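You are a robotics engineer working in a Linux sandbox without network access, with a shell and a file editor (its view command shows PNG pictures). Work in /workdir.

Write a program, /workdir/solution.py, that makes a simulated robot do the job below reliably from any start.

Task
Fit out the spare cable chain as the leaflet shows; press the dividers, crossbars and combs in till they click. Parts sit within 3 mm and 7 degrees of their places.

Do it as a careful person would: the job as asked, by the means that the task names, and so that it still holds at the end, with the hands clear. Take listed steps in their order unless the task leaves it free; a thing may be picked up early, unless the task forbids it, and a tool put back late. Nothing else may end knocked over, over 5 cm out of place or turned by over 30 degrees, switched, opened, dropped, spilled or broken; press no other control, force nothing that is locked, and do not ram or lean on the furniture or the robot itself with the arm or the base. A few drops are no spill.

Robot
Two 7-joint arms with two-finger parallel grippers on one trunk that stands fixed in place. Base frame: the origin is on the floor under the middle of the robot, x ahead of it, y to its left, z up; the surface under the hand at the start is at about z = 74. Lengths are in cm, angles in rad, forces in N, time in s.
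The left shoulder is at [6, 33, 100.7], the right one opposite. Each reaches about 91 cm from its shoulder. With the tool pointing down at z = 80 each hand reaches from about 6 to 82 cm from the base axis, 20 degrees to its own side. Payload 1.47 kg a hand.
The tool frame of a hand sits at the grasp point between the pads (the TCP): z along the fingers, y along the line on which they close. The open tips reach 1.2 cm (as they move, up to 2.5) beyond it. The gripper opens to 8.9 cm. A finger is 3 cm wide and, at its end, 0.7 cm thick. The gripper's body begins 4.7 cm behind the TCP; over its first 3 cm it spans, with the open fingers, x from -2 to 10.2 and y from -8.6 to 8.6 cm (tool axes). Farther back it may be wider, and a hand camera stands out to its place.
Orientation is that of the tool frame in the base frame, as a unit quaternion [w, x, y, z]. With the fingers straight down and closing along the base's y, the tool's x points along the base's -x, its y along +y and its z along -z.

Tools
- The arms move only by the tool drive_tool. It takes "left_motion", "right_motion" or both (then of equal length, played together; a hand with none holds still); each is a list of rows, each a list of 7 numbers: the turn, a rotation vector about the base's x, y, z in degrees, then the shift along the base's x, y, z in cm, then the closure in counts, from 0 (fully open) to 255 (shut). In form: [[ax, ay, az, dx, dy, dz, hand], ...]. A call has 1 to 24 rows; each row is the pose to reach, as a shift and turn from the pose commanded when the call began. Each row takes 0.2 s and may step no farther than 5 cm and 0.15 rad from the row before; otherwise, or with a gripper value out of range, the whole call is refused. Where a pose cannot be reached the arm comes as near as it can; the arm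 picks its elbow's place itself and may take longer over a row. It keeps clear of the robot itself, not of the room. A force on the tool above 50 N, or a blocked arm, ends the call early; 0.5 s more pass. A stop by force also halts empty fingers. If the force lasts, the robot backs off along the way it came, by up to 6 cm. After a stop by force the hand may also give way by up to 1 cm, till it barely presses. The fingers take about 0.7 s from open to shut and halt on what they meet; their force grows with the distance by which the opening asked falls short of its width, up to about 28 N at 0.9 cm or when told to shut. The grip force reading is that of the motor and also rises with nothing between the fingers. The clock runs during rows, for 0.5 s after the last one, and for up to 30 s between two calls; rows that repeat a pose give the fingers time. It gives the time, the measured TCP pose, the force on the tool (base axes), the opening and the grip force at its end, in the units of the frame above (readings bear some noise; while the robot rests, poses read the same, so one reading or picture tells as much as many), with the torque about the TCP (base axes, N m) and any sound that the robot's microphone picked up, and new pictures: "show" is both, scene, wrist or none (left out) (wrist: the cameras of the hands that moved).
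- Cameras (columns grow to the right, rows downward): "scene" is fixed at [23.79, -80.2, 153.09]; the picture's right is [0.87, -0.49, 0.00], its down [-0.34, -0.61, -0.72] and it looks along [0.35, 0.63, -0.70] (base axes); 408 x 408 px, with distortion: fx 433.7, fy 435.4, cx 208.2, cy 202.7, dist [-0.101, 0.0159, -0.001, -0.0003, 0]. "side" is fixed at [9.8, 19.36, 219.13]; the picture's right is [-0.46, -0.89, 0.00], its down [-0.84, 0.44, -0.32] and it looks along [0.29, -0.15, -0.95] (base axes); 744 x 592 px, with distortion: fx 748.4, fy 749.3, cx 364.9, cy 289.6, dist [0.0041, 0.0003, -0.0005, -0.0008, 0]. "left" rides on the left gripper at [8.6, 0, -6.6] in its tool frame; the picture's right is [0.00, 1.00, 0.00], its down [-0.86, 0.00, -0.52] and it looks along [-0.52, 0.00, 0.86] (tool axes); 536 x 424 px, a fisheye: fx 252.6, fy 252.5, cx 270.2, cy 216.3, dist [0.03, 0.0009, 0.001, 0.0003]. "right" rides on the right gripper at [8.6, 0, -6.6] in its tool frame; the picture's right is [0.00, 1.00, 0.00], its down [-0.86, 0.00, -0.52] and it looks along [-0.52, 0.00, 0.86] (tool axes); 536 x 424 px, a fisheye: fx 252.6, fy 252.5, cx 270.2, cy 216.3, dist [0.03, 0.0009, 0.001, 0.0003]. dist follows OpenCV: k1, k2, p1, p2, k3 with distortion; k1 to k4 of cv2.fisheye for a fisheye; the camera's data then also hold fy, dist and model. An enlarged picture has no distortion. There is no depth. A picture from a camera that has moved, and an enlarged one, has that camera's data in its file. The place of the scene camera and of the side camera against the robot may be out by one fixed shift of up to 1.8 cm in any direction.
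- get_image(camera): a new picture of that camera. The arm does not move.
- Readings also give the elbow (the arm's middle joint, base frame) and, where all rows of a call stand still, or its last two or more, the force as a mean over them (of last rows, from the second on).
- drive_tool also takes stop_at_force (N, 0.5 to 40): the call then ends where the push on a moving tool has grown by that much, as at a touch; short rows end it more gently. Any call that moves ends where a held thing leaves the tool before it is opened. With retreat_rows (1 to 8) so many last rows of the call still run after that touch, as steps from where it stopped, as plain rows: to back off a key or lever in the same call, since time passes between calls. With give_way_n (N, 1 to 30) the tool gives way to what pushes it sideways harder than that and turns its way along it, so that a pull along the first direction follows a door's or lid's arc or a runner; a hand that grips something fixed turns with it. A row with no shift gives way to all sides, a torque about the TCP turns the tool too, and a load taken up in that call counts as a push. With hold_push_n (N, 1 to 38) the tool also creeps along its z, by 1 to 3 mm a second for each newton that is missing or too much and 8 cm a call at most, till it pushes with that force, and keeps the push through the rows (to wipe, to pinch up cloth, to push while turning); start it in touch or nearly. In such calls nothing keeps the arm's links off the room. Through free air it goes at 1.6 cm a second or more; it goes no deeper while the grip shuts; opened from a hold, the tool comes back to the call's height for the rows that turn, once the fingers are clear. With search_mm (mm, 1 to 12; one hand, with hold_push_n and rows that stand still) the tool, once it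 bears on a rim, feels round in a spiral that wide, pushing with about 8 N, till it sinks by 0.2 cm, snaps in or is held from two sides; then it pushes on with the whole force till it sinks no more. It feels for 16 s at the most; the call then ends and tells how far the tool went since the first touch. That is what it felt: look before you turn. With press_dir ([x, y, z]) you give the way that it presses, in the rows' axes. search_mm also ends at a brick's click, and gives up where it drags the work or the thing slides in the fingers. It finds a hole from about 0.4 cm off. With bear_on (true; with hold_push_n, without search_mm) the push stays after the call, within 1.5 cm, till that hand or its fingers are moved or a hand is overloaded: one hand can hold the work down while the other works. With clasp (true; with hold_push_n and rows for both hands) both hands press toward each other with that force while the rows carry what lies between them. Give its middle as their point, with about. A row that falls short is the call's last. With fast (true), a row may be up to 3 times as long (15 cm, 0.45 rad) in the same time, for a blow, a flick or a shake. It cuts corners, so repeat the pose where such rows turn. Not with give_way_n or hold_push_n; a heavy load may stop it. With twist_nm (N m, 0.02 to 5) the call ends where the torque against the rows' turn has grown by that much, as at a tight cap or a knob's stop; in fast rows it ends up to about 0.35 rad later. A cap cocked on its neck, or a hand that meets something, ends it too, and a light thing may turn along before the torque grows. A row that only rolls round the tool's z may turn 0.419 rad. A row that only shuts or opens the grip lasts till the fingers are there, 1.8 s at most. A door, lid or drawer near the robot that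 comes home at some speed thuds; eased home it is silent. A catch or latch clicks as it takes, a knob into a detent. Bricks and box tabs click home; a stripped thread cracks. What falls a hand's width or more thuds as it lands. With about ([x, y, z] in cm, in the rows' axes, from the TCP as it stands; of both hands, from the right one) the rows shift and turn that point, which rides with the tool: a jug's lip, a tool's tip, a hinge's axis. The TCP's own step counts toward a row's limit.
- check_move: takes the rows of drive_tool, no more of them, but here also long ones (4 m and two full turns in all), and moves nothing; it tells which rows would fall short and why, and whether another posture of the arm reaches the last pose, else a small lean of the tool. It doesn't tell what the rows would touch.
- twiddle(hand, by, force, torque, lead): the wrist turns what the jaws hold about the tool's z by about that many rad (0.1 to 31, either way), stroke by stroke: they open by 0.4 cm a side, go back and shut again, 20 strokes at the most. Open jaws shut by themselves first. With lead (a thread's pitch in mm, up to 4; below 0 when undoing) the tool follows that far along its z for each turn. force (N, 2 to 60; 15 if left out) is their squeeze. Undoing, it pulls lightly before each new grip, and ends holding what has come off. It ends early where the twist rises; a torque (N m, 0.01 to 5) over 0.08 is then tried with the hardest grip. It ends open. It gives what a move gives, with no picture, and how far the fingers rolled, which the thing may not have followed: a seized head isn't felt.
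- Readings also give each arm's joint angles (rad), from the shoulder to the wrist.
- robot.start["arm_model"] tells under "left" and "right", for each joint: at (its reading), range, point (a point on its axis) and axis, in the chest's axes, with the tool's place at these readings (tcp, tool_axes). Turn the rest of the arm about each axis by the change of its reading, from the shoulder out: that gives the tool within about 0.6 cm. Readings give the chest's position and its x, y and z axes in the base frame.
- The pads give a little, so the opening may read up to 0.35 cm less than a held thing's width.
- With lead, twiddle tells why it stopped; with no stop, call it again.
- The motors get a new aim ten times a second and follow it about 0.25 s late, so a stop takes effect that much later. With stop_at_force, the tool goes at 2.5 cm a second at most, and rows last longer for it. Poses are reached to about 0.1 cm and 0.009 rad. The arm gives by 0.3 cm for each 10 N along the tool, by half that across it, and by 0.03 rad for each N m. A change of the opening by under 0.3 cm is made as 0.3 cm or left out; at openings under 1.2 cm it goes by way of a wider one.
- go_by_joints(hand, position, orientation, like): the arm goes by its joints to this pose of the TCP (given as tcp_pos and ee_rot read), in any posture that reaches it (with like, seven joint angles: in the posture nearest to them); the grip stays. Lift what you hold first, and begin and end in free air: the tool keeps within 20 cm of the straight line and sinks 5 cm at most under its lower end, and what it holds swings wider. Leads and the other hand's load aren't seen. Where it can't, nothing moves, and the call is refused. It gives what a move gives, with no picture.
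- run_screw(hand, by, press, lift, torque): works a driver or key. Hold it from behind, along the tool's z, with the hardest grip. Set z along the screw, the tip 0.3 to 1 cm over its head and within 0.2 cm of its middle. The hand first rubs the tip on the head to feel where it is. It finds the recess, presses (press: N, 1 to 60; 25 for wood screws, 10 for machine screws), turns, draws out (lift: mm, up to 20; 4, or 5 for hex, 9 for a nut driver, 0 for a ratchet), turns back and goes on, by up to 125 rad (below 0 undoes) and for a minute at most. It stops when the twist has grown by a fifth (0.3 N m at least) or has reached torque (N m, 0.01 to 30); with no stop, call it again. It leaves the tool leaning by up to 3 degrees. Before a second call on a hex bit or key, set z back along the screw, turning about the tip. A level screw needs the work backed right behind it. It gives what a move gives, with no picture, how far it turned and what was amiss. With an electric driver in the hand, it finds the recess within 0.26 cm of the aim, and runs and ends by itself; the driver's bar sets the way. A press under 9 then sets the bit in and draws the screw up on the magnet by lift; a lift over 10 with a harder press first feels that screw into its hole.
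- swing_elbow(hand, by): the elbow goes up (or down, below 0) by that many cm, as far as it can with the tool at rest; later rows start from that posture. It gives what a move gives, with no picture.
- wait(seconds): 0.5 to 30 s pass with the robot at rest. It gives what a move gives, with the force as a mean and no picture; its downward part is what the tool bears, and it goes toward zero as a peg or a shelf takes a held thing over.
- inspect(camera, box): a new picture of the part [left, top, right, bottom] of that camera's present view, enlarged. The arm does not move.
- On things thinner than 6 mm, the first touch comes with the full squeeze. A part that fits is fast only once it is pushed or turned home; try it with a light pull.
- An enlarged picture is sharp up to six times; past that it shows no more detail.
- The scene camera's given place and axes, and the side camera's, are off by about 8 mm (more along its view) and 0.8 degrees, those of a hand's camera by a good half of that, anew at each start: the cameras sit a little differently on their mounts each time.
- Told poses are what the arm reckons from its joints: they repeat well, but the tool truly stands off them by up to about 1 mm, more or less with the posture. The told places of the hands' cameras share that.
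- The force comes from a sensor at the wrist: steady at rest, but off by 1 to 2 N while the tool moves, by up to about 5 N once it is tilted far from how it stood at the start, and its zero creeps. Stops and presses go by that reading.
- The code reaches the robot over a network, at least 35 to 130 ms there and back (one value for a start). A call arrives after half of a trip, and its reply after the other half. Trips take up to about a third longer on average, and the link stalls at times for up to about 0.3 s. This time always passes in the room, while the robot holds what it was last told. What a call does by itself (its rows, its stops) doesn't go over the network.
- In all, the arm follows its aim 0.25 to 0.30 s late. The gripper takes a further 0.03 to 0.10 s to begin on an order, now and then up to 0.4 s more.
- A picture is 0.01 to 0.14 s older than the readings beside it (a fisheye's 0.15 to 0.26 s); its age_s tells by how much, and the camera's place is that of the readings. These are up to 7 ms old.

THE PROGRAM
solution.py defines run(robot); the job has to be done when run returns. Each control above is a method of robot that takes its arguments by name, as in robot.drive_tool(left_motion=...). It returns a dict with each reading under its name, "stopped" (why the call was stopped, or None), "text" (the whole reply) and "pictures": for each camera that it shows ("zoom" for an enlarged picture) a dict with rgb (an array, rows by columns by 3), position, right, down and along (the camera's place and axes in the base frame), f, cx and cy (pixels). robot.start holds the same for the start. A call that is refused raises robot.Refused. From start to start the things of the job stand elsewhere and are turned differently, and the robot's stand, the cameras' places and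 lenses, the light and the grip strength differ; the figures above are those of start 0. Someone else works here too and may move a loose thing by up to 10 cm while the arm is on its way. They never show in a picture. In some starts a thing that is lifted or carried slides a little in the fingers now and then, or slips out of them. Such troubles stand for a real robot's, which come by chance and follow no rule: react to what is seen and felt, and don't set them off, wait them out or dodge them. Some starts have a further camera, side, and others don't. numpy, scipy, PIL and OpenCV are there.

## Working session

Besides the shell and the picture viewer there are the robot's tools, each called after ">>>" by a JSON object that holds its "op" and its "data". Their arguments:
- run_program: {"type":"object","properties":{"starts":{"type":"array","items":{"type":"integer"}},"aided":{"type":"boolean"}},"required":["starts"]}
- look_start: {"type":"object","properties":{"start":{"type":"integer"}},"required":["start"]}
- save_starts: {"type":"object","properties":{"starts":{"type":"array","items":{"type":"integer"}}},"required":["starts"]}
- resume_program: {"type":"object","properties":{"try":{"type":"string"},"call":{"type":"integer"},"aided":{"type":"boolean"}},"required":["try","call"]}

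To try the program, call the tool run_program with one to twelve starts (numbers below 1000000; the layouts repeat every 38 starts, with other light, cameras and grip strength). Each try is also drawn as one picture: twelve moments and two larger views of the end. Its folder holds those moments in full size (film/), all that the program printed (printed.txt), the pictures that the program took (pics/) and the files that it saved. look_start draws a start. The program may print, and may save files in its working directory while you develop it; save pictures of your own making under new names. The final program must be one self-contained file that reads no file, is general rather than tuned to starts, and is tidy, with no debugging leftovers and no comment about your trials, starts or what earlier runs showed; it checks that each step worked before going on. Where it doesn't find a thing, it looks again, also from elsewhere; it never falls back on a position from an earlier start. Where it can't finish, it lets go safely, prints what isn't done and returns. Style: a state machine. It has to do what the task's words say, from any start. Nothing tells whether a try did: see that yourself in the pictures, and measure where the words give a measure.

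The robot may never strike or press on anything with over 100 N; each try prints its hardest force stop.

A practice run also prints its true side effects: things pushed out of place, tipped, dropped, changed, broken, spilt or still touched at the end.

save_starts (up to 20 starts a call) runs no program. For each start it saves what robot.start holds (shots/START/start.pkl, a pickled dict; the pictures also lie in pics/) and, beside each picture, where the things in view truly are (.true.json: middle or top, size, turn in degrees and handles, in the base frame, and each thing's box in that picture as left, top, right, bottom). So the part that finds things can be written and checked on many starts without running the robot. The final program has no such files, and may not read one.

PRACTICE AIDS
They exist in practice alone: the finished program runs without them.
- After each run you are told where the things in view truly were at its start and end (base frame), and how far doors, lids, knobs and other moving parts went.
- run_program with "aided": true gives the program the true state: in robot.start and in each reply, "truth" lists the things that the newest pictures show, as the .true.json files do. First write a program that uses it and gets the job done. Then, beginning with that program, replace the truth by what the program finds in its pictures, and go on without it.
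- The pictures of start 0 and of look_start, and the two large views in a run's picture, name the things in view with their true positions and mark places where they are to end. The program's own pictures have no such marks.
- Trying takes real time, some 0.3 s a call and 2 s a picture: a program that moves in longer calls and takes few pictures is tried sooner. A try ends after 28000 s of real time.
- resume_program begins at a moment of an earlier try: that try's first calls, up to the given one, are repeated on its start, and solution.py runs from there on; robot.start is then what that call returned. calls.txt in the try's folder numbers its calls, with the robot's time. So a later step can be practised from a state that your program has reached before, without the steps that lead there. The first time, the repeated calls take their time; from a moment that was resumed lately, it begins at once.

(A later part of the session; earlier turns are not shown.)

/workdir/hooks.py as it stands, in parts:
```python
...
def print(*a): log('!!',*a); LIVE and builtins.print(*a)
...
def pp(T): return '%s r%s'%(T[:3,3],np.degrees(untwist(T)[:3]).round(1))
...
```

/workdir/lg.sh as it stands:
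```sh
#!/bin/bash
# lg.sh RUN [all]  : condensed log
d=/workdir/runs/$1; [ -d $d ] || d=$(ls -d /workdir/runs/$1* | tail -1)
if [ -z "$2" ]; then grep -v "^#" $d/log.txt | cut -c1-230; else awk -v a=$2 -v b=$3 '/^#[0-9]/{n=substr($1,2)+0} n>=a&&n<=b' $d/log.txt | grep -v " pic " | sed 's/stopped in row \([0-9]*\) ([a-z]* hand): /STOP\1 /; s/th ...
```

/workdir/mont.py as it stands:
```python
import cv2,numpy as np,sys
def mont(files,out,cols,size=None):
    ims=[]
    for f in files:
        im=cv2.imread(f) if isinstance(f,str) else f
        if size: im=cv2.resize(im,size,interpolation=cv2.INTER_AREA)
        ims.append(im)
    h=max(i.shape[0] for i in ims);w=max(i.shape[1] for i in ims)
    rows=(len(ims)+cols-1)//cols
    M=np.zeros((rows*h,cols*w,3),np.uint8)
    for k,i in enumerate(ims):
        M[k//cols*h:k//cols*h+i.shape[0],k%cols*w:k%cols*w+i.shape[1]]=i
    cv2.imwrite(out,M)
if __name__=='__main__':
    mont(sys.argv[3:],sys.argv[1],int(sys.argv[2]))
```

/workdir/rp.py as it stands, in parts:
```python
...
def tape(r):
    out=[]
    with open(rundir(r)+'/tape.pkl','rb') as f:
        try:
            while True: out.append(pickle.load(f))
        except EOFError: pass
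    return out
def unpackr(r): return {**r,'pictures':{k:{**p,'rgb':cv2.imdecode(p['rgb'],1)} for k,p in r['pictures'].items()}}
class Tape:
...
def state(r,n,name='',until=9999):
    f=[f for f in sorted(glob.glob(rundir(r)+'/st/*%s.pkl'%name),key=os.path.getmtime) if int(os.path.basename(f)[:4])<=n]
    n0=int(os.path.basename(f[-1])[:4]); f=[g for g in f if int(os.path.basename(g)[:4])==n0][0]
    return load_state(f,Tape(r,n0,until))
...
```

```bash
cd /workdir && ./lg.sh 048_start145 575 626; ./lg.sh 048_start145 | grep -A6 '== align' | grep 'refit\|see' | cut -c1-200 | head -60
```

```text
#575 755 drive l 2  [42.71, 47.23, 80.08] F [0.5, -0.1, 0.7] w 3.48 0.1 
#576 758 drive l 11 {sf: 5} [42.69, 47.26, 77.08] F [0.4, 0.0, 0.8] w 3.48 0.1 
#577 759 drive l 2  [42.7, 47.26, 77.08] F [0.3, 0.1, 0.9] w 2.18 27.5 
#578 762 drive l 9 {sf: 12} [42.71, 47.24, 81.05] F [0.5, -0.3, 0.3] w 2.18 28.2 
#579 763 drive l 3  [42.67, 47.2, 89.02] F [0.5, 0.0, 0.3] w 2.18 28.4 
== measure crossbar call 579 cpu 88 setbacks 0
    see 0.90 n151 d[-0.01 -0.05 -0.  ] r[ 0.1 -0.1  0.1] hold [ 0.02 -0.01  2.47]  (0.1s)
== carry crossbar call 581 cpu 88 setbacks 0
#582 767 go_by l 0  [56.43, 3.79, 89.0] F [0.4, -0.4, 0.3] w 2.18 27.6 
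== align crossbar call 582 cpu 88 setbacks 0
#583 768 drive l 1  [56.43, 3.78, 89.21] F [0.5, -0.4, 0.7] w 2.18 27.1 
    refit_chain True 0.48 n296 moved [0.02 0.02 0.01] now [56.48 10.02 73.99] r[ 0.  0. -0.] (0.3s)
    see 0.87 n152 d[-0.   -0.06 -0.04] r[-0.1 -0.1  0.1] hold [ 0.03 -0.01  2.43]  (0.4s)
#587 771 drive l 2  [56.49, 3.81, 84.7] F [0.5, -0.3, 0.8] w 2.18 28.1 
    refit_chain True 0.43 n278 moved [-0.01  0.02  0.01] now [56.47 10.04 73.99] r[ 0.  0. -0.] (0.3s)
== insert crossbar call 589 cpu 89 setbacks 0
#590 773 drive l 1  [56.61, 3.71, 83.19] F [0.0, -0.2, 8.0] w 2.18 28.5 
#591 774 drive l 1  [56.61, 3.71, 83.1] F [-1.9, -0.2, 13.3] w 2.18 28.5 
!! insert: the left arm fell 0.5 cm and 1 degrees short
== recover crossbar call 591 cpu 89 setbacks 1
#592 775 drive l 2  [56.61, 3.71, 83.08] F [-1.7, -0.4, 13.0] w 2.18 27.6 
#593 776 drive l 2  [56.35, 3.95, 84.13] F [-0.1, 0.7, 3.3] w 2.18 27.7 
#594 777 drive l 2  [56.5, 3.76, 85.01] F [0.2, -0.4, 0.4] w 2.18 27.9 
#595 778 drive l 2  [56.62, 3.67, 89.05] F [0.2, -0.2, 0.4] w 2.18 27.7 
== measure crossbar call 595 cpu 89 setbacks 1
    see 0.86 n152 d[-0.04 -0.06 -0.  ] r[0.  0.3 0.2] hold [-0.01 -0.01  2.47]  (0.5s)
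== carry crossbar call 597 cpu 89 setbacks 1
#598 781 go_by l 0  [56.51, 3.82, 89.02] F [0.2, -0.6, 0.3] w 2.18 27.9 
== align crossbar call 598 cpu 90 setbacks 1
#599 782 drive l 1  [56.51, 3.85, 89.29] F [0.1, -0.3, 0.5] w 2.18 28.0 
    refit_chain True 0.51 n295 moved [ 0.01  0.02 -0.01] now [56.48 10.06 73.99] r[ 0.  0. -0.] (0.2s)
    see 0.86 n152 d[-0.03 -0.05 -0.02] r[-0.1  0.4  0.1] hold [ 0.   -0.01  2.46]  (0.5s)
#603 785 drive l 2  [56.49, 3.85, 84.64] F [0.2, -0.1, 0.4] w 2.18 28.1 
    refit_chain True 0.43 n280 moved [-0.01 -0.    0.01] now [56.47 10.05 73.99] r[ 0.  0. -0.] (0.2s)
== insert crossbar call 605 cpu 91 setbacks 1
#606 787 drive l 1  [56.63, 3.72, 83.16] F [-1.5, -0.3, 9.0] w 2.18 27.7 
#607 788 drive l 1  [56.58, 3.74, 83.07] F [-1.1, -1.4, 12.4] w 2.18 27.8 
!! insert: the left arm fell 0.4 cm and 1 degrees short
== recover crossbar call 607 cpu 91 setbacks 2
#608 789 drive l 2  [56.59, 3.74, 83.07] F [-1.0, -0.9, 12.6] w 2.18 27.9 
#609 790 drive l 2  [56.3, 4.0, 84.08] F [0.1, -0.3, 0.3] w 2.18 28.4 
#610 791 drive l 2  [56.66, 3.72, 85.12] F [0.1, -0.2, 0.4] w 2.18 27.5 
#611 792 drive l 2  [56.56, 3.7, 89.04] F [0.1, 0.0, 0.5] w 2.18 27.4 
== measure crossbar call 611 cpu 91 setbacks 2
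    see 0.87 n151 d[ 0.01 -0.06 -0.08] r[-0.4  1.   0.1] hold [ 0.04 -0.01  2.39]  (0.6s)
== carry crossbar call 613 cpu 91 setbacks 2
#614 795 go_by l 0  [56.48, 3.82, 89.0] F [0.3, -0.2, 0.4] w 2.18 27.7 
== align crossbar call 614 cpu 91 setbacks 2
#615 796 drive l 1  [56.51, 3.81, 89.2] F [0.2, -0.1, 0.4] w 2.18 27.8 
    refit_chain True 0.51 n295 moved [ 0.02  0.   -0.01] now [56.49 10.06 73.99] r[0. 0. 0.] (0.2s)
    see 0.86 n153 d[-0.05 -0.06  0.  ] r[0.  0.5 0.1] hold [-0.02 -0.01  2.47]  (0.4s)
#619 799 drive l 2  [56.56, 3.91, 84.86] F [0.9, 0.1, 0.8] w 2.18 27.9 
#620 800 drive l 1  [56.48, 3.81, 84.63] F [0.0, -0.2, 0.1] w 2.18 28.2 
    refit_chain True 0.41 n279 moved [-0.01 -0.01  0.01] now [56.48 10.05 73.99] r[ 0.  0. -0.] (0.2s)
== insert crossbar call 622 cpu 92 setbacks 2
#623 802 drive l 1  [56.66, 3.72, 83.2] F [0.5, -0.5, 7.5] w 2.18 27.6 
#624 803 drive l 1  [56.64, 3.74, 83.12] F [-2.4, 0.2, 13.4] w 2.18 28.1 
!! insert: the left arm fell 0.5 cm and 1 degrees short
== recover crossbar call 624 cpu 92 setbacks 3
#625 804 drive l 2  [56.65, 3.74, 83.11] F [-2.6, 0.5, 13.7] w 2.18 27.7 
#626 805 drive l 2  [56.39, 3.93, 84.16] F [0.3, -0.1, 0.3] w 2.18 27.6 
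    refit_chain True 0.85 n314 moved [ 0.01  0.01 -0.  ] now [56.48 10.07 73.97] r[-0. -0.  0.] (0.1s)
    see 0.75 n123 d[-0.06  0.01 -0.04] r[-0.1 -0.2  0. ] hold [0.24 0.01 2.94]  (0.5s)
    refit_chain True 0.87 n311 moved [-0.01 -0.02  0.01] now [56.47 10.05 73.98] r[-0. -0.  0.] (0.1s)
    refit_chain True 0.89 n326 moved [-0.03  0.01 -0.01] now [56.45 10.06 73.97] r[-0.  0.  0.] (0.1s)
    see 0.78 n88 d[0.02 0.01 0.  ] r[-0.  -0.5 -0. ] hold [0.02 0.01 2.37]  (0.5s)
    refit_chain True 0.87 n318 moved [ 0.02 -0.01 -0.  ] now [56.46 10.04 73.97] r[-0.  0. -0.] (0.1s)
    refit_chain True 0.84 n327 moved [0.03 0.03 0.02] now [56.49 10.07 73.99] r[ 0.  0. -0.] (0.1s)
    see 0.72 n82 d[-0.02 -0.   -0.04] r[-0.1 -0.5 -0. ] hold [-0.02 -0.    2.33]  (0.5s)
    refit_chain True 0.82 n299 moved [-0.02 -0.03 -0.02] now [56.47 10.04 73.98] r[ 0.  0. -0.] (0.1s)
    refit_chain True 0.90 n334 moved [ 0.03  0.01 -0.  ] now [56.5  10.06 73.97] r[ 0. -0.  0.] (0.1s)
    see 0.72 n87 d[0.02 0.01 0.02] r[-0. -4. -0.] hold [0.02 0.01 2.39]  (0.5s)
    refit_chain True 0.89 n332 moved [-0.02 -0.01  0.01] now [56.48 10.05 73.98] r[ 0. -0.  0.] (0.1s)
    refit_chain True 0.87 n340 moved [-0.01  0.03 -0.01] now [56.47 10.07 73.98] r[-0.  0.  0.] (0.1s)
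    see 0.87 n172 d[-0.03 -0.02  0.02] r[-0.1 -1.   0.1] hold [-0.03 -0.02  0.86]  (0.4s)
    refit_chain True 0.87 n283 moved [ 0.01 -0.03 -0.01] now [56.47 10.05 73.97] r[-0.  0. -0.] (0.1s)
    refit_chain True 0.87 n337 moved [-0.    0.03  0.01] now [56.46 10.08 73.98] r[ 0.  0. -0.] (0.1s)
    see 0.83 n172 d[ 0.08 -0.02  0.17] r[ 0.  -0.3  0. ] hold [ 0.08 -0.02  1.02]  (0.5s)
    refit_chain True 0.87 n298 moved [-0.   -0.04 -0.01] now [56.46 10.04 73.97] r[ 0.  0. -0.] (0.1s)
    refit_chain True 0.77 n317 moved [0.02 0.03 0.01] now [56.48 10.07 73.98] r[ 0. -0.  0.] (0.1s)
    see 0.89 n152 d[-0.02 -0.01 -0.01] r[-0.  -0.1 -0.2] hold [-0.06 -0.01  1.91]  (0.1s)
    refit_chain True 0.79 n314 moved [-0.01 -0.02 -0.  ] now [56.47 10.05 73.97] r[ 0. -0. -0.] (0.1s)
    refit_chain True 0.90 n305 moved [ 0.   -0.   -0.01] now [56.47 10.04 73.96] r[0.  0.  0.1] (0.1s)
    see 0.87 n152 d[-0.07  0.06 -0.03] r[-0.1 -0.1  0. ] hold [-0.06 -0.01  1.95]  (0.5s)
    refit_chain True 0.87 n297 moved [-0.    0.01  0.01] now [56.47 10.05 73.97] r[-0. -0. -0.] (0.1s)
    refit_chain True 0.83 n341 moved [ 0.   -0.06 -0.01] now [56.47  9.99 73.97] r[-0.  0. -0.] (0.1s)
    see 0.88 n117 d[-0.02  0.   -0.01] r[-0.   0.1 -0. ] hold [-0.72  0.    1.07]  (0.1s)
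    refit_chain True 0.77 n330 moved [0.01 0.   0.  ] now [56.47 10.   73.97] r[-0.   0.  -0.1] (0.1s)
    refit_chain True 0.48 n296 moved [0.02 0.02 0.01] now [56.48 10.02 73.99] r[ 0.  0. -0.] (0.3s)
    see 0.87 n152 d[-0.   -0.06 -0.04] r[-0.1 -0.1  0.1] hold [ 0.03 -0.01  2.43]  (0.4s)
    refit_chain True 0.43 n278 moved [-0.01  0.02  0.01] now [56.47 10.04 73.99] r[ 0.  0. -0.] (0.3s)
    refit_chain True 0.51 n295 moved [ 0.01  0.02 -0.01] now [56.48 10.06 73.99] r[ 0.  0. -0.] (0.2s)
    see 0.86 n152 d[-0.03 -0.05 -0.02] r[-0.1  0.4  0.1] hold [ 0.   -0.01  2.46]  (0.5s)
    refit_chain True 0.43 n280 moved [-0.01 -0.    0.01] now [56.47 10.05 73.99] r[ 0.  0. -0.] (0.2s)
    refit_chain True 0.51 n295 moved [ 0.02  0.   -0.01] now [56.49 10.06 73.99] r[0. 0. 0.] (0.2s)
    see 0.86 n153 d[-0.05 -0.06  0.  ] r[0.  0.5 0.1] hold [-0.02 -0.01  2.47]  (0.4s)
    refit_chain True 0.41 n279 moved [-0.01 -0.01  0.01] now [56.48 10.05 73.99] r[ 0.  0. -0.] (0.2s)
    refit_chain True 0.54 n294 moved [-0.02 -0.01 -0.01] now [56.46 10.04 73.99] r[ 0. -0.  0.] (0.2s)
    see 0.86 n152 d[-0.01 -0.04 -0.01] r[-0.  -0.   0.1] hold [-0.   -0.    2.47]  (0.4s)
    refit_chain True 0.45 n280 moved [0.02 0.01 0.01] now [56.48 10.05 74.  ] r[ 0.  0. -0.] (0.2s)
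    refit_chain True 0.55 n293 moved [ 0.01 -0.03 -0.02] now [56.49 10.02 73.98] r[ 0. -0.  0.] (0.2s)
    see 0.87 n152 d[-0.02  0.03 -0.11] r[-0.1  0.   0.1] hold [-0.   -0.    2.34]  (0.1s)
    refit_chain True 0.47 n279 moved [-0.01  0.    0.01] now [56.48 10.03 73.99] r[ 0. -0.  0.] (0.2s)
    refit_chain True 0.56 n294 moved [ 0.03 -0.01 -0.  ] now [56.5  10.05 73.98] r[ 0. -0.  0.] (0.1s)
    see 0.86 n152 d[ 0.   -0.03  0.03] r[-1.1 -0.9 -0.1] hold [-0.07 -0.01  2.59]  (0.4s)
    refit_chain True 0.50 n289 moved [-0.01  0.03  0.01] now [56.5  10.08 73.99] r[ 0.  0. -0.] (0.2s)
    refit_chain True 0.57 n292 moved [ 0.   -0.03 -0.01] now [56.5  10.05 73.98] r[ 0. -0. -0.] (0.1s)
    see 0.88 n152 d[ 0.   -0.03 -0.  ] r[-0.3 -0.  -0.1] hold [-0.07 -0.01  2.56]  (0.1s)
    refit_chain True 0.48 n288 moved [-0.01 -0.01  0.01] now [56.49 10.05 73.99] r[ 0. -0. -0.] (0.3s)
    refit_chain True 0.58 n292 moved [ 0.    0.02 -0.01] now [56.49 10.07 73.98] r[ 0. -0.  0.] (0.1s)
    see 0.88 n150 d[-0.   -0.03  0.  ] r[-0.3  0.  -0.1] hold [-0.07 -0.01  2.57]  (0.1s)
    refit_chain True 0.47 n284 moved [0.   0.02 0.01] now [56.5  10.09 73.99] r[ 0. -0. -0.] (0.2s)
    refit_chain True 0.62 n292 moved [-0.01 -0.03 -0.01] now [56.48 10.06 73.98] r[ 0. -0.  0.] (0.1s)
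    see 0.89 n152 d[ 0.03 -0.07 -0.12] r[-0.1 -0.1  0.4] hold [-0.04 -0.01  2.37]  (0.2s)
    refit_chain True 0.50 n286 moved [ 0.01 -0.01 -0.  ] now [56.49 10.06 73.98] r[ 0. -0. -0.] (0.2s)
    refit_chain True 0.61 n295 moved [ 0.   -0.   -0.01] now [56.49 10.05 73.97] r[ 0. -0. -0.] (0.1s)
    see 0.87 n152 d[-0.01  0.   -0.  ] r[-0.  -0.  -0.1] hold [-0.01 -0.    2.47]  (0.1s)
    refit_chain True 0.58 n282 moved [-0.01  0.02  0.01] now [56.49 10.07 73.99] r[ 0. -0.  0.] (0.1s)
    refit_chain True 0.63 n294 moved [ 0.03 -0.03  0.  ] now [56.5  10.07 73.98] r[ 0. -0. -0.] (0.1s)
    see 0.88 n153 d[-0.04 -0.09 -0.02] r[-2.1  0.1  0.1] hold [-0.05  0.01  2.48]  (0.2s)
    refit_chain True 0.52 n287 moved [-0.01 -0.01  0.  ] now [56.49 10.06 73.98] r[ 0. -0. -0.] (0.3s)
```

```bash
cd /workdir && cat > pic.py <<'E'
exec(open('rp.py').read())
r=sys.argv[1]; want=[int(a) for a in sys.argv[2:]]; ims=[]
T=[e for e in tape(r) if e[1]=='inspect' and not isinstance(e[2],str)]
for n in want:
    e=min(T,key=lambda e:abs(e[0]-n)); im=cv2.imdecode(e[2]['pictures']['zoom']['rgb'],1)[...,::-1]
    im=np.ascontiguousarray((255*(im/255)**.6).astype(np.uint8)); im=cv2.resize(im,(520,520)); cv2.putText(im,str(e[0]),(2,14),0,.5,(255,0,255),1); ims.append(im)
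mont(ims,'v/a.png',min(3,len(ims)))
E
python pic.py 47_126 100 >/dev/null; python pic.py 48_145 421 460 500 559 585 589; ./lg.sh 048_start145 405 425;  ./lg.sh 048_start145 540 562
```

```text
#405 542 go_by l 0  [46.33, 1.6, 92.38] F [0.8, -0.1, 0.0] w 5.14 28.3 
#406 545 go_by l 0  [56.5, 3.84, 88.99] F [0.7, 0.0, 0.4] w 5.14 27.6 
== align shelf call 406 cpu 76 setbacks 0
#407 546 drive l 1  [56.49, 3.9, 86.96] F [0.3, -0.1, 0.6] w 5.14 27.8 
    refit_chain True 0.87 n337 moved [-0.    0.03  0.01] now [56.46 10.08 73.98] r[ 0.  0. -0.] (0.1s)
    see 0.83 n172 d[ 0.08 -0.02  0.17] r[ 0.  -0.3  0. ] hold [ 0.08 -0.02  1.02]  (0.5s)
#411 549 drive l 2  [56.43, 3.98, 82.61] F [0.6, 0.1, 0.5] w 5.14 28.6 
    refit_chain True 0.87 n298 moved [-0.   -0.04 -0.01] now [56.46 10.04 73.97] r[ 0.  0. -0.] (0.1s)
== insert shelf call 413 cpu 77 setbacks 0
#414 551 drive l 1  [56.5, 3.93, 80.55] F [0.4, -0.3, 0.2] w 5.14 28.1 
#415 556 drive l 20 {sf: 5} [56.47, 3.92, 78.39] F [-0.9, 1.1, 4.3] w 5.14 28.0 
== let_go shelf call 415 cpu 77 setbacks 0
#416 557 drive l 2  [56.47, 3.92, 78.39] F [0.5, 0.3, 0.2] w 5.77 0.1 
#417 559 drive l 3  [56.42, 3.93, 80.37] F [0.2, -0.1, 0.4] w 5.77 0.2 
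#418 560 drive l 1  [56.44, 3.91, 80.62] F [0.6, 0.0, 0.4] w 5.77 0.1 
#419 560 drive l 2  [56.44, 3.98, 85.68] F [0.7, -0.2, 0.0] w 5.77 0.2 
== check shelf call 419 cpu 77 setbacks 0
    verify 0.97 n171 d[ 0.02  0.04 -0.03] r[0.4 0.1 0. ]  (0.0s)
== choose shelf call 421 cpu 77 setbacks 0
== locate crossbar call 421 cpu 77 setbacks 0
#422 563 drive l 1  [56.41, 3.97, 88.99] F [0.4, -0.1, 0.1] w 5.77 0.0 
#423 565 go_by l 0  [43.65, 30.17, 92.94] F [0.3, -0.3, 0.2] w 5.77 0.0 
#424 566 drive l 1  [43.74, 30.09, 93.11] F [0.3, -0.1, 0.6] w 5.77 0.1 
#540 712 go_by r 0  [47.63, 3.59, 92.35] F [-0.4, 0.4, -0.1] w 2.15 28.1 
#541 715 go_by r 0  [54.02, 20.86, 89.04] F [-0.3, 0.6, 0.3] w 2.15 28.2 
== align crossbar call 541 cpu 86 setbacks 0
#542 716 drive r 1  [55.5, 22.44, 87.51] F [-0.4, 0.1, 0.4] w 2.15 27.9 
    refit_chain True 0.83 n341 moved [ 0.   -0.06 -0.01] now [56.47  9.99 73.97] r[-0.  0. -0.] (0.1s)
    see 0.88 n117 d[-0.02  0.   -0.01] r[-0.   0.1 -0. ] hold [-0.72  0.    1.07]  (0.1s)
#546 719 drive r 2  [55.54, 22.42, 83.15] F [-0.9, 0.4, 0.4] w 2.15 27.6 
    refit_chain True 0.77 n330 moved [0.01 0.   0.  ] now [56.47 10.   73.97] r[-0.   0.  -0.1] (0.1s)
== insert crossbar call 548 cpu 86 setbacks 0
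#549 722 drive r 1  [55.52, 22.46, 81.07] F [-0.8, 0.4, 0.6] w 2.15 27.7 
#550 724 drive r 11 {sf: 5} [55.59, 22.42, 80.06] F [-1.4, -1.6, 2.9] w 2.15 28.3 
== press crossbar call 550 cpu 86 setbacks 0
#551 725 drive r 1  [55.58, 22.41, 80.05] F [0.5, 1.4, 7.4] w 2.15 28.1 
#552 726 drive r 1  [55.57, 22.39, 80.05] F [0.4, 1.7, 12.0] w 2.15 27.8 
#553 727 drive r 1  [55.56, 22.41, 79.95] F [2.7, 3.3, 16.6] w 2.15 27.5  heard: snap
#554 728 drive r 1  [55.57, 22.41, 79.95] F [0.3, 1.0, 0.4] w 2.15 27.9 
== let_go crossbar call 554 cpu 86 setbacks 0
#555 730 drive r 2  [55.56, 22.4, 79.92] F [-0.4, 0.1, 0.0] w 2.74 0.0 
#556 731 drive r 3  [54.81, 22.41, 82.31] F [-0.7, 0.1, 0.0] w 2.74 0.1 
#557 732 drive r 1  [55.01, 22.41, 82.36] F [-0.4, 0.3, 0.0] w 2.74 0.1 
#558 733 drive r 2  [54.93, 22.45, 87.46] F [-0.4, 0.0, 0.0] w 2.74 0.0 
== check crossbar call 558 cpu 86 setbacks 0
    verify 0.93 n200 d[ 0.04 -0.01 -0.01] r[-0.1  0.3 -0.1]  (0.1s)
== choose crossbar call 560 cpu 86 setbacks 0
== locate crossbar call 560 cpu 86 setbacks 0
#561 736 drive r 1  [53.6, 20.94, 89.07] F [-0.7, 0.0, 0.8] w 2.77 0.1 
#562 739 go_by r 0  [36.0, -40.06, 100.01] F [-0.2, 0.5, 0.5] w 2.74 0.0 
```

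View /workdir/v/a.png

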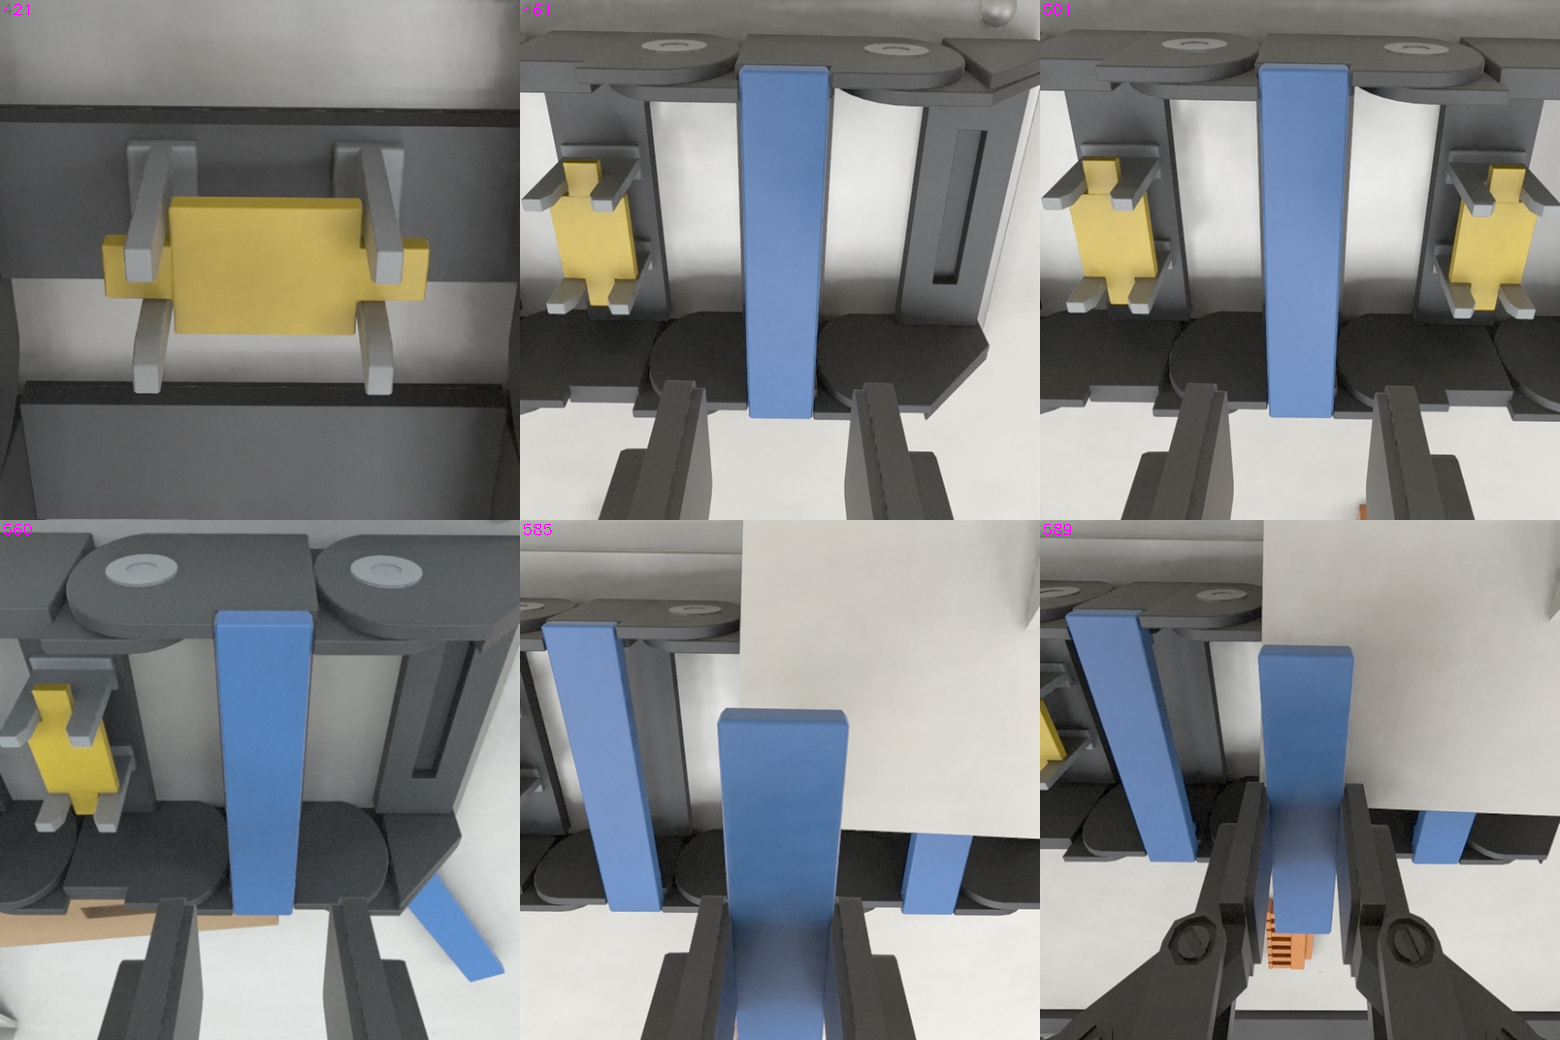

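View /workdir/runs/048_start145/film.png

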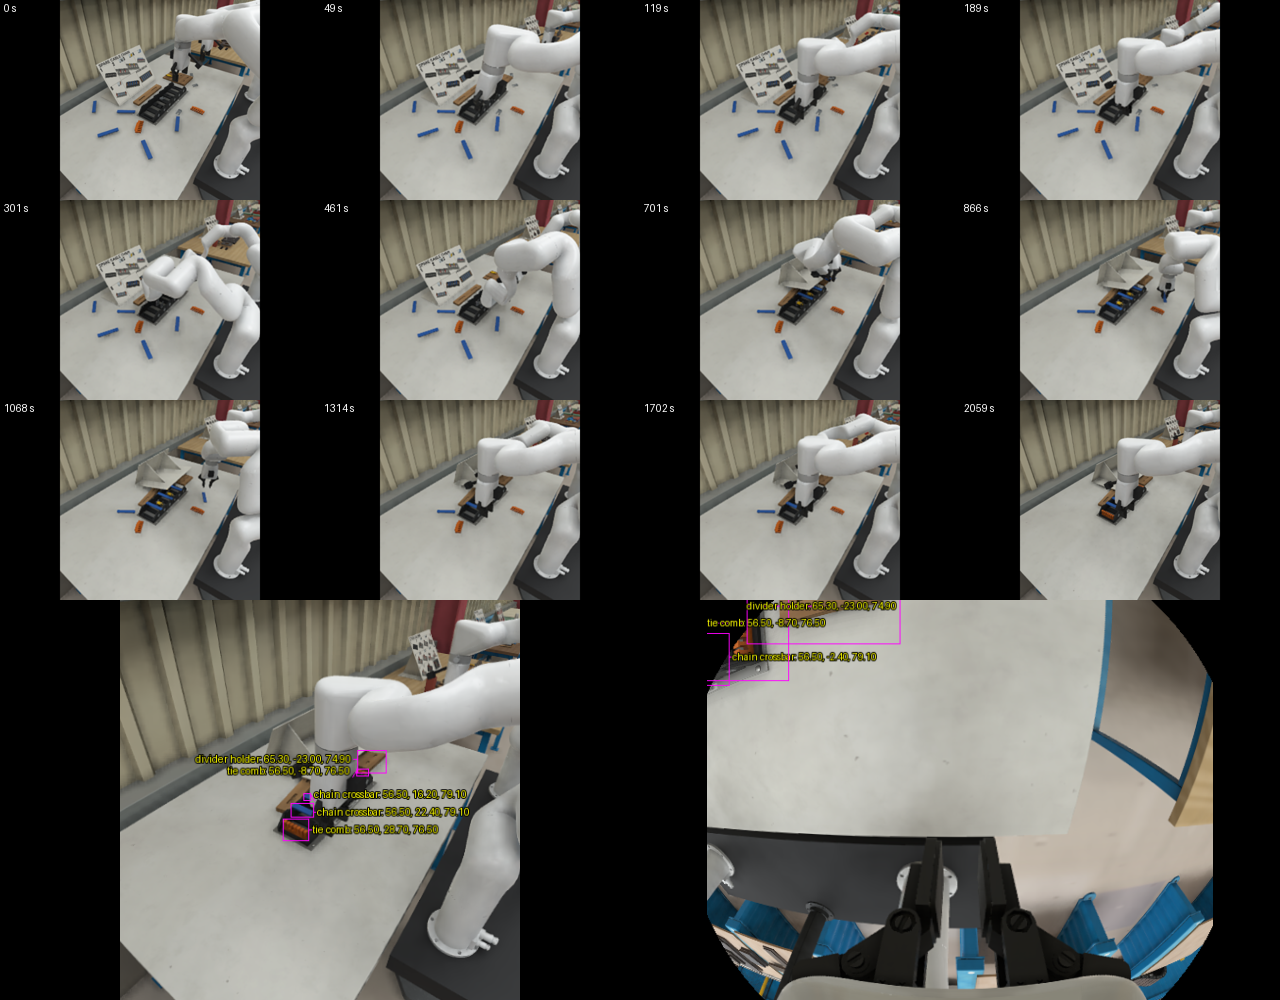

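```bash
cd /workdir && ls runs/048_start145 runs/048_start145/film; cat runs/048_start145/printed.txt | tail -5; ./lg.sh 048_start145 500 582 | cut -c1-170
```

```text
runs/048_start145:
calls.txt
film
film.png
log.txt
pics
printed.txt
solution.py
st
tape.pkl

runs/048_start145/film:
00_0s.png
01_49s.png
02_119s.png
03_189s.png
04_301s.png
05_461s.png
06_701s.png
07_866s.png
08_1068s.png
09_1314s.png
10_1702s.png
11_2059s.png
insert: the crossbar does not go in
insert: the right arm fell 0.4 cm and 1 degrees short
insert: the right arm fell 0.5 cm and 1 degrees short
push: the crossbar does not lie as it did
push: the crossbar does not click
    verify 0.89 n190 d[ 0.04  0.01 -0.  ] r[-0.  -0.6  0.2]  (0.1s)
== choose crossbar call 501 cpu 83 setbacks 0
== locate crossbar call 501 cpu 83 setbacks 0
#502 658 go_by l 0  [80.74, 42.27, 91.61] F [-0.2, 0.4, 0.6] w 2.77 0.1 
#503 659 drive l 1  [80.74, 42.53, 91.61] F [0.1, 0.0, 0.7] w 2.77 0.0 
#506 663 drive l 3  [80.79, 33.86, 89.62] F [0.1, 0.0, 0.4] w 2.77 0.0 
#507 664 drive l 1  [80.81, 33.47, 89.48] F [0.0, 0.2, 0.4] w 2.77 0.0 
    relocate True 0.00 d[-0.03 -0.01  0.  ] r[ 0.  -0.  -0.2] at [91.61 41.65 74.68] tilt 0  (0.2s)
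== decide crossbar call 509 cpu 84 setbacks 0
    pick left pass pinch0 cost 8.6 gap 1.3 tilt 60 bite 1.13 (0.3s)
== pick crossbar call 509 cpu 84 setbacks 0
#510 669 go_by l 0  [80.92, 51.07, 89.08] F [0.0, 0.1, 0.6] w 2.77 0.1 
#511 670 drive l 2  [80.95, 51.06, 88.97] F [0.1, 0.2, 0.7] w 3.55 0.1 
#512 672 drive l 3  [80.86, 51.04, 81.25] F [0.3, 0.5, 0.6] w 3.55 0.1 
    verify 0.88 n200 d[ 0.09 -0.06 -0.07] r[ 0.2  0.4 -0. ]  (0.0s)
#515 674 drive l 2  [84.93, 47.58, 78.34] F [0.5, 0.3, 1.2] w 3.55 0.0 
#516 677 drive l 11 {sf: 5} [86.88, 45.86, 76.82] F [0.2, 0.4, 0.7] w 3.55 0.1 
#517 678 drive l 2  [86.88, 45.87, 76.8] F [0.2, 0.4, 0.7] w 2.18 27.9 
#518 681 drive l 9 {sf: 12} [86.88, 45.84, 80.77] F [0.3, 0.3, 0.3] w 2.18 27.8 
#519 683 drive l 3  [85.04, 45.54, 88.92] F [0.1, 0.2, 0.4] w 2.18 28.2 
== measure crossbar call 519 cpu 84 setbacks 0
    see 0.89 n163 d[-0.23 -0.04 -0.01] r[ 0.3 -2.2  0.4] hold [1.11 0.   6.66]  (0.3s)
== hand_over crossbar call 521 cpu 85 setbacks 0
#522 687 go_by l 0  [83.74, 41.74, 99.97] F [0.3, 0.5, 0.2] w 2.18 27.8 
#523 688 go_by l 0  [45.51, 5.04, 96.2] F [0.9, -0.4, 0.2] w 2.18 27.7 
    see 0.95 n163 d[ 0.05 -0.09  0.09] r[ 0.7 -0.8 -0.5] hold [ 1.16 -0.08  6.75]  (0.2s)
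#526 691 drive r 2  [35.97, -39.99, 100.03] F [-0.3, 0.1, 0.0] w 3.37 0.0 
#527 694 go_by r 0  [46.18, -13.64, 97.36] F [-0.4, 0.0, 0.1] w 3.37 0.0 
#528 695 drive r 3  [45.64, -4.57, 95.91] F [0.2, -0.2, -0.3] w 3.37 0.1 
#531 697 drive r 1  [45.18, -3.11, 94.51] F [-0.4, 0.0, -0.6] w 3.37 0.0 
#532 700 drive r 11 {sf: 5} [44.3, -1.29, 92.31] F [0.0, 0.2, 0.1] w 3.37 0.0 
#533 701 drive r 2  [44.3, -1.3, 92.33] F [-0.7, 0.0, 0.5] w 2.15 28.0 
#534 702 drive l 2  [45.59, 5.08, 96.22] F [1.0, -0.3, 0.5] w 3.18 0.0 
#535 704 drive l 2  [47.14, 8.78, 100.66] F [0.5, -0.2, 0.6] w 3.18 0.1 
#536 705 drive l 3  [47.14, 16.79, 100.63] F [0.4, 0.0, 0.1] w 3.18 0.0 
#537 707 go_by l 0  [36.03, 40.04, 99.93] F [0.1, 0.1, 0.1] w 3.18 0.2 
== measure crossbar call 537 cpu 85 setbacks 0
    see 0.80 n111 d[-0.06 -0.   -0.01] r[ 0.   0.1 -0.1] hold [-0.76 -0.    1.08]  (0.4s)
== carry crossbar call 539 cpu 86 setbacks 0
#- go_by_joints REFUSED go_by_joints was refused: it found no way there; nothing moved
#540 712 go_by r 0  [47.63, 3.59, 92.35] F [-0.4, 0.4, -0.1] w 2.15 28.1 
#541 715 go_by r 0  [54.02, 20.86, 89.04] F [-0.3, 0.6, 0.3] w 2.15 28.2 
== align crossbar call 541 cpu 86 setbacks 0
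#542 716 drive r 1  [55.5, 22.44, 87.51] F [-0.4, 0.1, 0.4] w 2.15 27.9 
    refit_chain True 0.83 n341 moved [ 0.   -0.06 -0.01] now [56.47  9.99 73.97] r[-0.  0. -0.] (0.1s)
    see 0.88 n117 d[-0.02  0.   -0.01] r[-0.   0.1 -0. ] hold [-0.72  0.    1.07]  (0.1s)
#546 719 drive r 2  [55.54, 22.42, 83.15] F [-0.9, 0.4, 0.4] w 2.15 27.6 
    refit_chain True 0.77 n330 moved [0.01 0.   0.  ] now [56.47 10.   73.97] r[-0.   0.  -0.1] (0.1s)
== insert crossbar call 548 cpu 86 setbacks 0
#549 722 drive r 1  [55.52, 22.46, 81.07] F [-0.8, 0.4, 0.6] w 2.15 27.7 
#550 724 drive r 11 {sf: 5} [55.59, 22.42, 80.06] F [-1.4, -1.6, 2.9] w 2.15 28.3 
== press crossbar call 550 cpu 86 setbacks 0
#551 725 drive r 1  [55.58, 22.41, 80.05] F [0.5, 1.4, 7.4] w 2.15 28.1 
#552 726 drive r 1  [55.57, 22.39, 80.05] F [0.4, 1.7, 12.0] w 2.15 27.8 
#553 727 drive r 1  [55.56, 22.41, 79.95] F [2.7, 3.3, 16.6] w 2.15 27.5  heard: snap
#554 728 drive r 1  [55.57, 22.41, 79.95] F [0.3, 1.0, 0.4] w 2.15 27.9 
== let_go crossbar call 554 cpu 86 setbacks 0
#555 730 drive r 2  [55.56, 22.4, 79.92] F [-0.4, 0.1, 0.0] w 2.74 0.0 
#556 731 drive r 3  [54.81, 22.41, 82.31] F [-0.7, 0.1, 0.0] w 2.74 0.1 
#557 732 drive r 1  [55.01, 22.41, 82.36] F [-0.4, 0.3, 0.0] w 2.74 0.1 
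#558 733 drive r 2  [54.93, 22.45, 87.46] F [-0.4, 0.0, 0.0] w 2.74 0.0 
== check crossbar call 558 cpu 86 setbacks 0
    verify 0.93 n200 d[ 0.04 -0.01 -0.01] r[-0.1  0.3 -0.1]  (0.1s)
== choose crossbar call 560 cpu 86 setbacks 0
== locate crossbar call 560 cpu 86 setbacks 0
#561 736 drive r 1  [53.6, 20.94, 89.07] F [-0.7, 0.0, 0.8] w 2.77 0.1 
#562 739 go_by r 0  [36.0, -40.06, 100.01] F [-0.2, 0.5, 0.5] w 2.74 0.0 
#563 742 go_by l 0  [38.0, 40.31, 92.92] F [0.4, -0.4, 0.4] w 3.18 0.0 
#564 742 drive l 1  [38.02, 40.29, 92.94] F [0.1, 0.0, 0.4] w 3.18 0.1 
#567 745 drive l 3  [47.11, 40.14, 92.89] F [0.3, -0.1, 0.4] w 3.18 0.1 
    relocate True 0.00 d[ 0.02 -0.03  0.02] r[   0.     0.  -179.9] at [42.75 47.21 74.68] tilt 0  (0.2s)
== decide crossbar call 569 cpu 87 setbacks 0
    pick left set pinch0 cost 1.3 gap 1.3 tilt 0 bite 0.63 (0.8s)
== pick crossbar call 569 cpu 87 setbacks 0
#570 751 go_by l 0  [42.78, 47.24, 88.95] F [0.5, 0.0, 1.0] w 3.18 0.0 
#571 752 drive l 2  [42.78, 47.24, 88.95] F [0.7, -0.2, 0.8] w 3.48 0.1 
#572 753 drive l 1  [42.74, 47.2, 86.13] F [0.3, 0.1, 0.8] w 3.48 0.1 
    verify 0.96 n190 d[-0.06  0.   -0.07] r[-0.   0.1 -0. ]  (0.1s)
#575 755 drive l 2  [42.71, 47.23, 80.08] F [0.5, -0.1, 0.7] w 3.48 0.1 
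#576 758 drive l 11 {sf: 5} [42.69, 47.26, 77.08] F [0.4, 0.0, 0.8] w 3.48 0.1 
#577 759 drive l 2  [42.7, 47.26, 77.08] F [0.3, 0.1, 0.9] w 2.18 27.5 
#578 762 drive l 9 {sf: 12} [42.71, 47.24, 81.05] F [0.5, -0.3, 0.3] w 2.18 28.2 
#579 763 drive l 3  [42.67, 47.2, 89.02] F [0.5, 0.0, 0.3] w 2.18 28.4 
== measure crossbar call 579 cpu 88 setbacks 0
    see 0.90 n151 d[-0.01 -0.05 -0.  ] r[ 0.1 -0.1  0.1] hold [ 0.02 -0.01  2.47]  (0.1s)
== carry crossbar call 581 cpu 88 setbacks 0
#582 767 go_by l 0  [56.43, 3.79, 89.0] F [0.4, -0.4, 0.3] w 2.18 27.6 
== align crossbar call 582 cpu 88 setbacks 0
```

```bash
cd /workdir && python - <<'E'
import cv2,glob
from mont import mont
fs=sorted(glob.glob('runs/048_start145/film/*.png'))
ims=[cv2.imread(fs[k]) for k in (5,6,8,11)]
print(ims[0].shape)
mont([cv2.resize(i,(600,600)) for i in ims],'v/a.png',2)
E
cat > t44.py <<'E'
exec(open('rp.py').read())
job=state('48_145',521,'hand_over'); W=job.world
for t in W.things: builtins.print(t.kind.name,pp(t.T))
for e in tape('48_145'):
    if 519<=e[0]<=524 and not isinstance(e[2],str): builtins.print(e[0],e[1],e[2].get('left_joint angles'),e[2].get('left_ee_rot'),e[2].get('left_elbow'),e[2].get('time_s'))
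E
python t44.py; sed -n 518,528p runs/048_start145/calls.txt | cut -c1-300
```

```text
(400, 640, 3)
leaflet [88.87 10.56 74.05] r[-0.2 -0.   1.5]
divider holder [ 65.41 -22.93  74.02] r[ -0.    0.  -90.8]
comb holder [71.45 10.07 74.  ] r[  0.   0. -90.]
shelf [56.47 16.25 77.32] r[127.3 127.3  -0. ]
shelf [56.47  3.85 77.32] r[ 127.3 -127.3    0. ]
comb [56.02 37.59 74.56] r[ 111.6   27.9 -111.6]
comb [34.3   5.04 74.58] r[-68.5  69.8  68.5]
crossbar [56.47 -2.35 79.07] r[ -0.  -0. -90.]
crossbar [70.82 32.85 74.69] r[  0.    0.  123.8]
crossbar [42.74 47.24 74.66] r[   0.     0.  -121.9]
crossbar [56.47 10.05 79.07] r[-0.  0. 90.]
crossbar [91.61 41.65 74.68] r[ 0.   0.  48.8]
divider [58.27  3.85 76.72] r[ -0.  -0. -90.]
divider [54.67 16.25 76.72] r[-0.  0. 90.]
divider [54.67  3.85 76.72] r[ -0.  -0. -90.]
divider [58.27 16.25 76.72] r[-0.  0. 90.]
519 drive_tool [-0.541, 1.077, 0.424, 1.011, 0.841, 0.764, -1.676] [0.176, 0.812, -0.304, 0.466] [31.2, 45.59, 110.39] 682.6
520 wait [-0.541, 1.077, 0.424, 1.011, 0.841, 0.764, -1.676] [0.176, 0.812, -0.304, 0.466] [31.2, 45.59, 110.39] 683.8
521 inspect None None None None
522 go_by_joints [-0.541, 0.78, 0.442, 1.262, 0.976, 0.663, -1.285] [0.248, 0.843, -0.128, 0.46] [27.71, 43.39, 118.2] 686.6
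523 go_by_joints [0.18, 0.096, 0.131, 2.066, 0.799, 1.203, -1.515] [0.348, 0.7, -0.613, 0.113] [13.82, 30.92, 129.39] 688.5
524 wait [0.178, 0.098, 0.131, 2.066, 0.799, 1.203, -1.515] [0.347, 0.701, -0.612, 0.114] [13.82, 30.92, 129.39] 689.5
518 680.6 s drive_tool
519 682.6 s drive_tool
520 683.8 s wait
521 683.9 s inspect
522 686.6 s go_by_joints
523 688.5 s go_by_joints
524 689.5 s wait
525 689.6 s inspect
526 690.9 s drive_tool
527 693.7 s go_by_joints
528 694.9 s drive_tool
```

View /workdir/v/a.png

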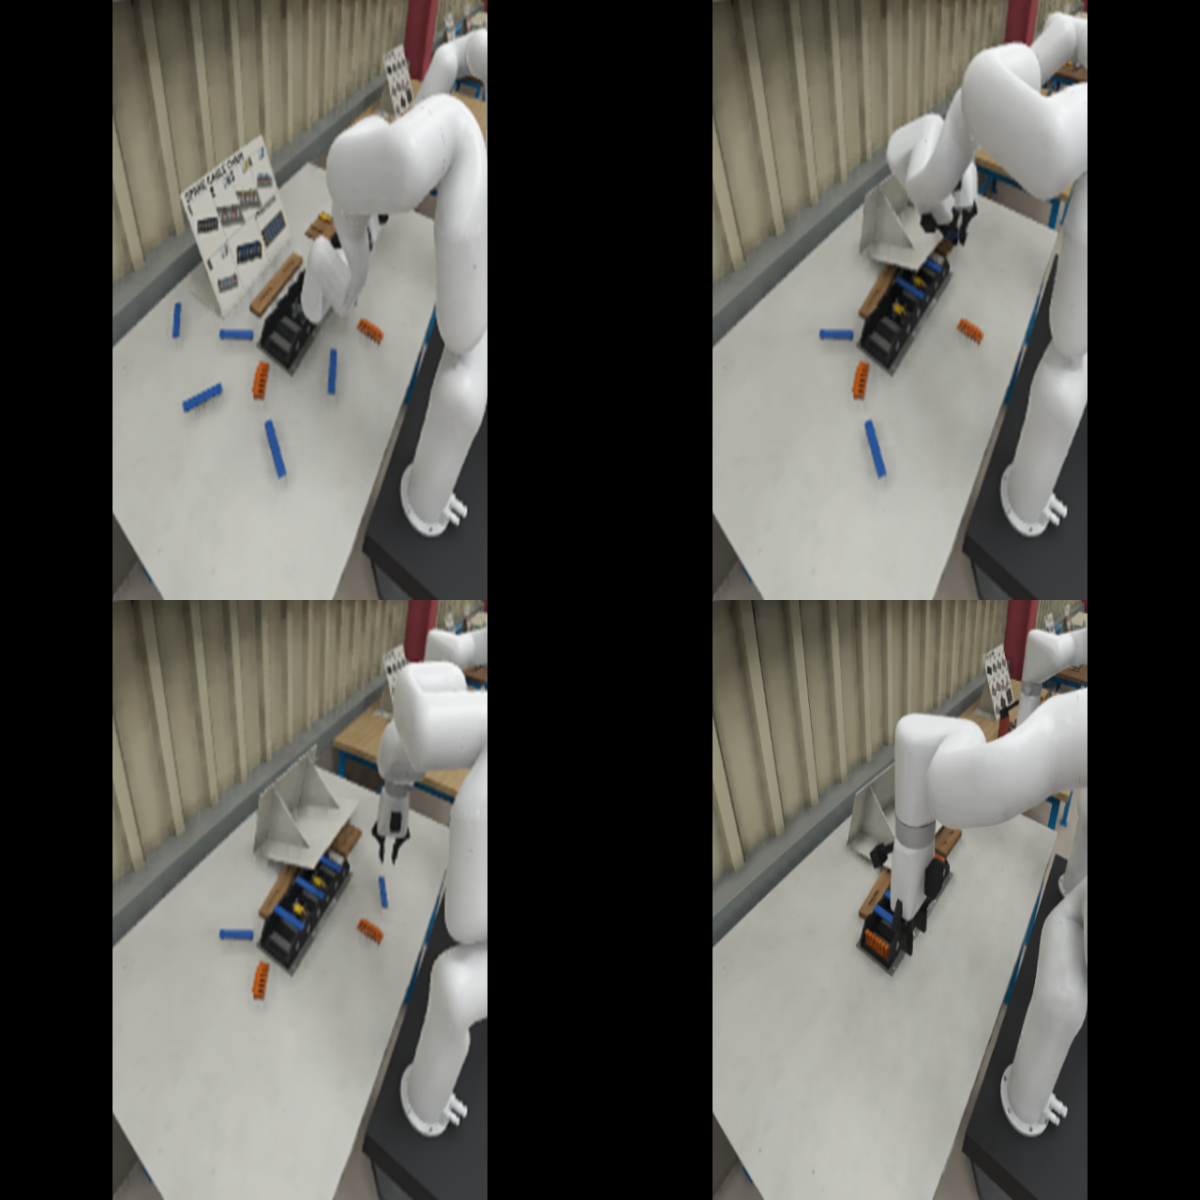

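```bash
cd /workdir && python pic.py 48_145 505 509 514 521 525 530; grep -n 'heard' runs/048_start145/log.txt | cut -c1-200 | head -20
```

```text
128:#128 159 drive l 1  [58.26, 15.74, 79.69] F [6.8, -0.9, 15.4] w 0.41 26.2  heard: snap
201:#188 241 drive l 1  [54.65, 16.31, 79.19] F [9.2, -3.5, 19.0] w 0.41 25.6  heard: snap
273:#247 326 drive l 1  [58.25, 3.81, 79.23] F [7.7, -4.4, 16.3] w 0.41 25.8  heard: snap
344:#306 410 drive l 1 {'hold_push_n': 8, 'search_mm': 5, 'press_dir': [0, 0, -1]} [54.79, 4.13, 80.09] F [1.2, -1.8, -0.1] w 0.41 25.9 stopped in row 1 (left hand): it sank and bears again, or is hel
530:#455 602 drive l 1  [56.54, -2.34, 80.93] F [5.7, -4.3, 18.1] w 2.15 27.7  heard: snap
582:#495 650 drive l 1  [56.47, 10.04, 80.98] F [9.2, -3.6, 14.1] w 2.15 27.9  heard: snap
654:#553 727 drive r 1  [55.56, 22.41, 79.95] F [2.7, 3.3, 16.6] w 2.15 27.5  heard: snap
1295:#1056 1350 drive r 1  [57.29, 3.98, 81.55] F [-0.5, -0.8, 1.9] w 2.18 27.5 stopped in row 1 (right hand): the arm was blocked (hand on something outside); the commanded pose is now the measured o
1841:#1449 1850 drive l 1  [56.42, 3.84, 81.42] F [7.7, -4.0, 16.6] w 2.18 28.0  heard: snap stops so far: 2
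1900:#1489 1895 drive l 1  [56.37, 16.26, 81.43] F [8.5, -3.2, 15.5] w 2.18 27.8  heard: snap stops so far: 2
1982:#1548 1972 drive l 1  [56.52, 28.74, 78.2] F [11.1, -0.4, 16.4] w 1.18 28.0  heard: snap stops so far: 2
2067:#1609 2050 drive r 1  [56.5, -8.68, 78.18] F [7.2, 4.5, 17.2] w 1.18 27.7  heard: snap stops so far: 2
```

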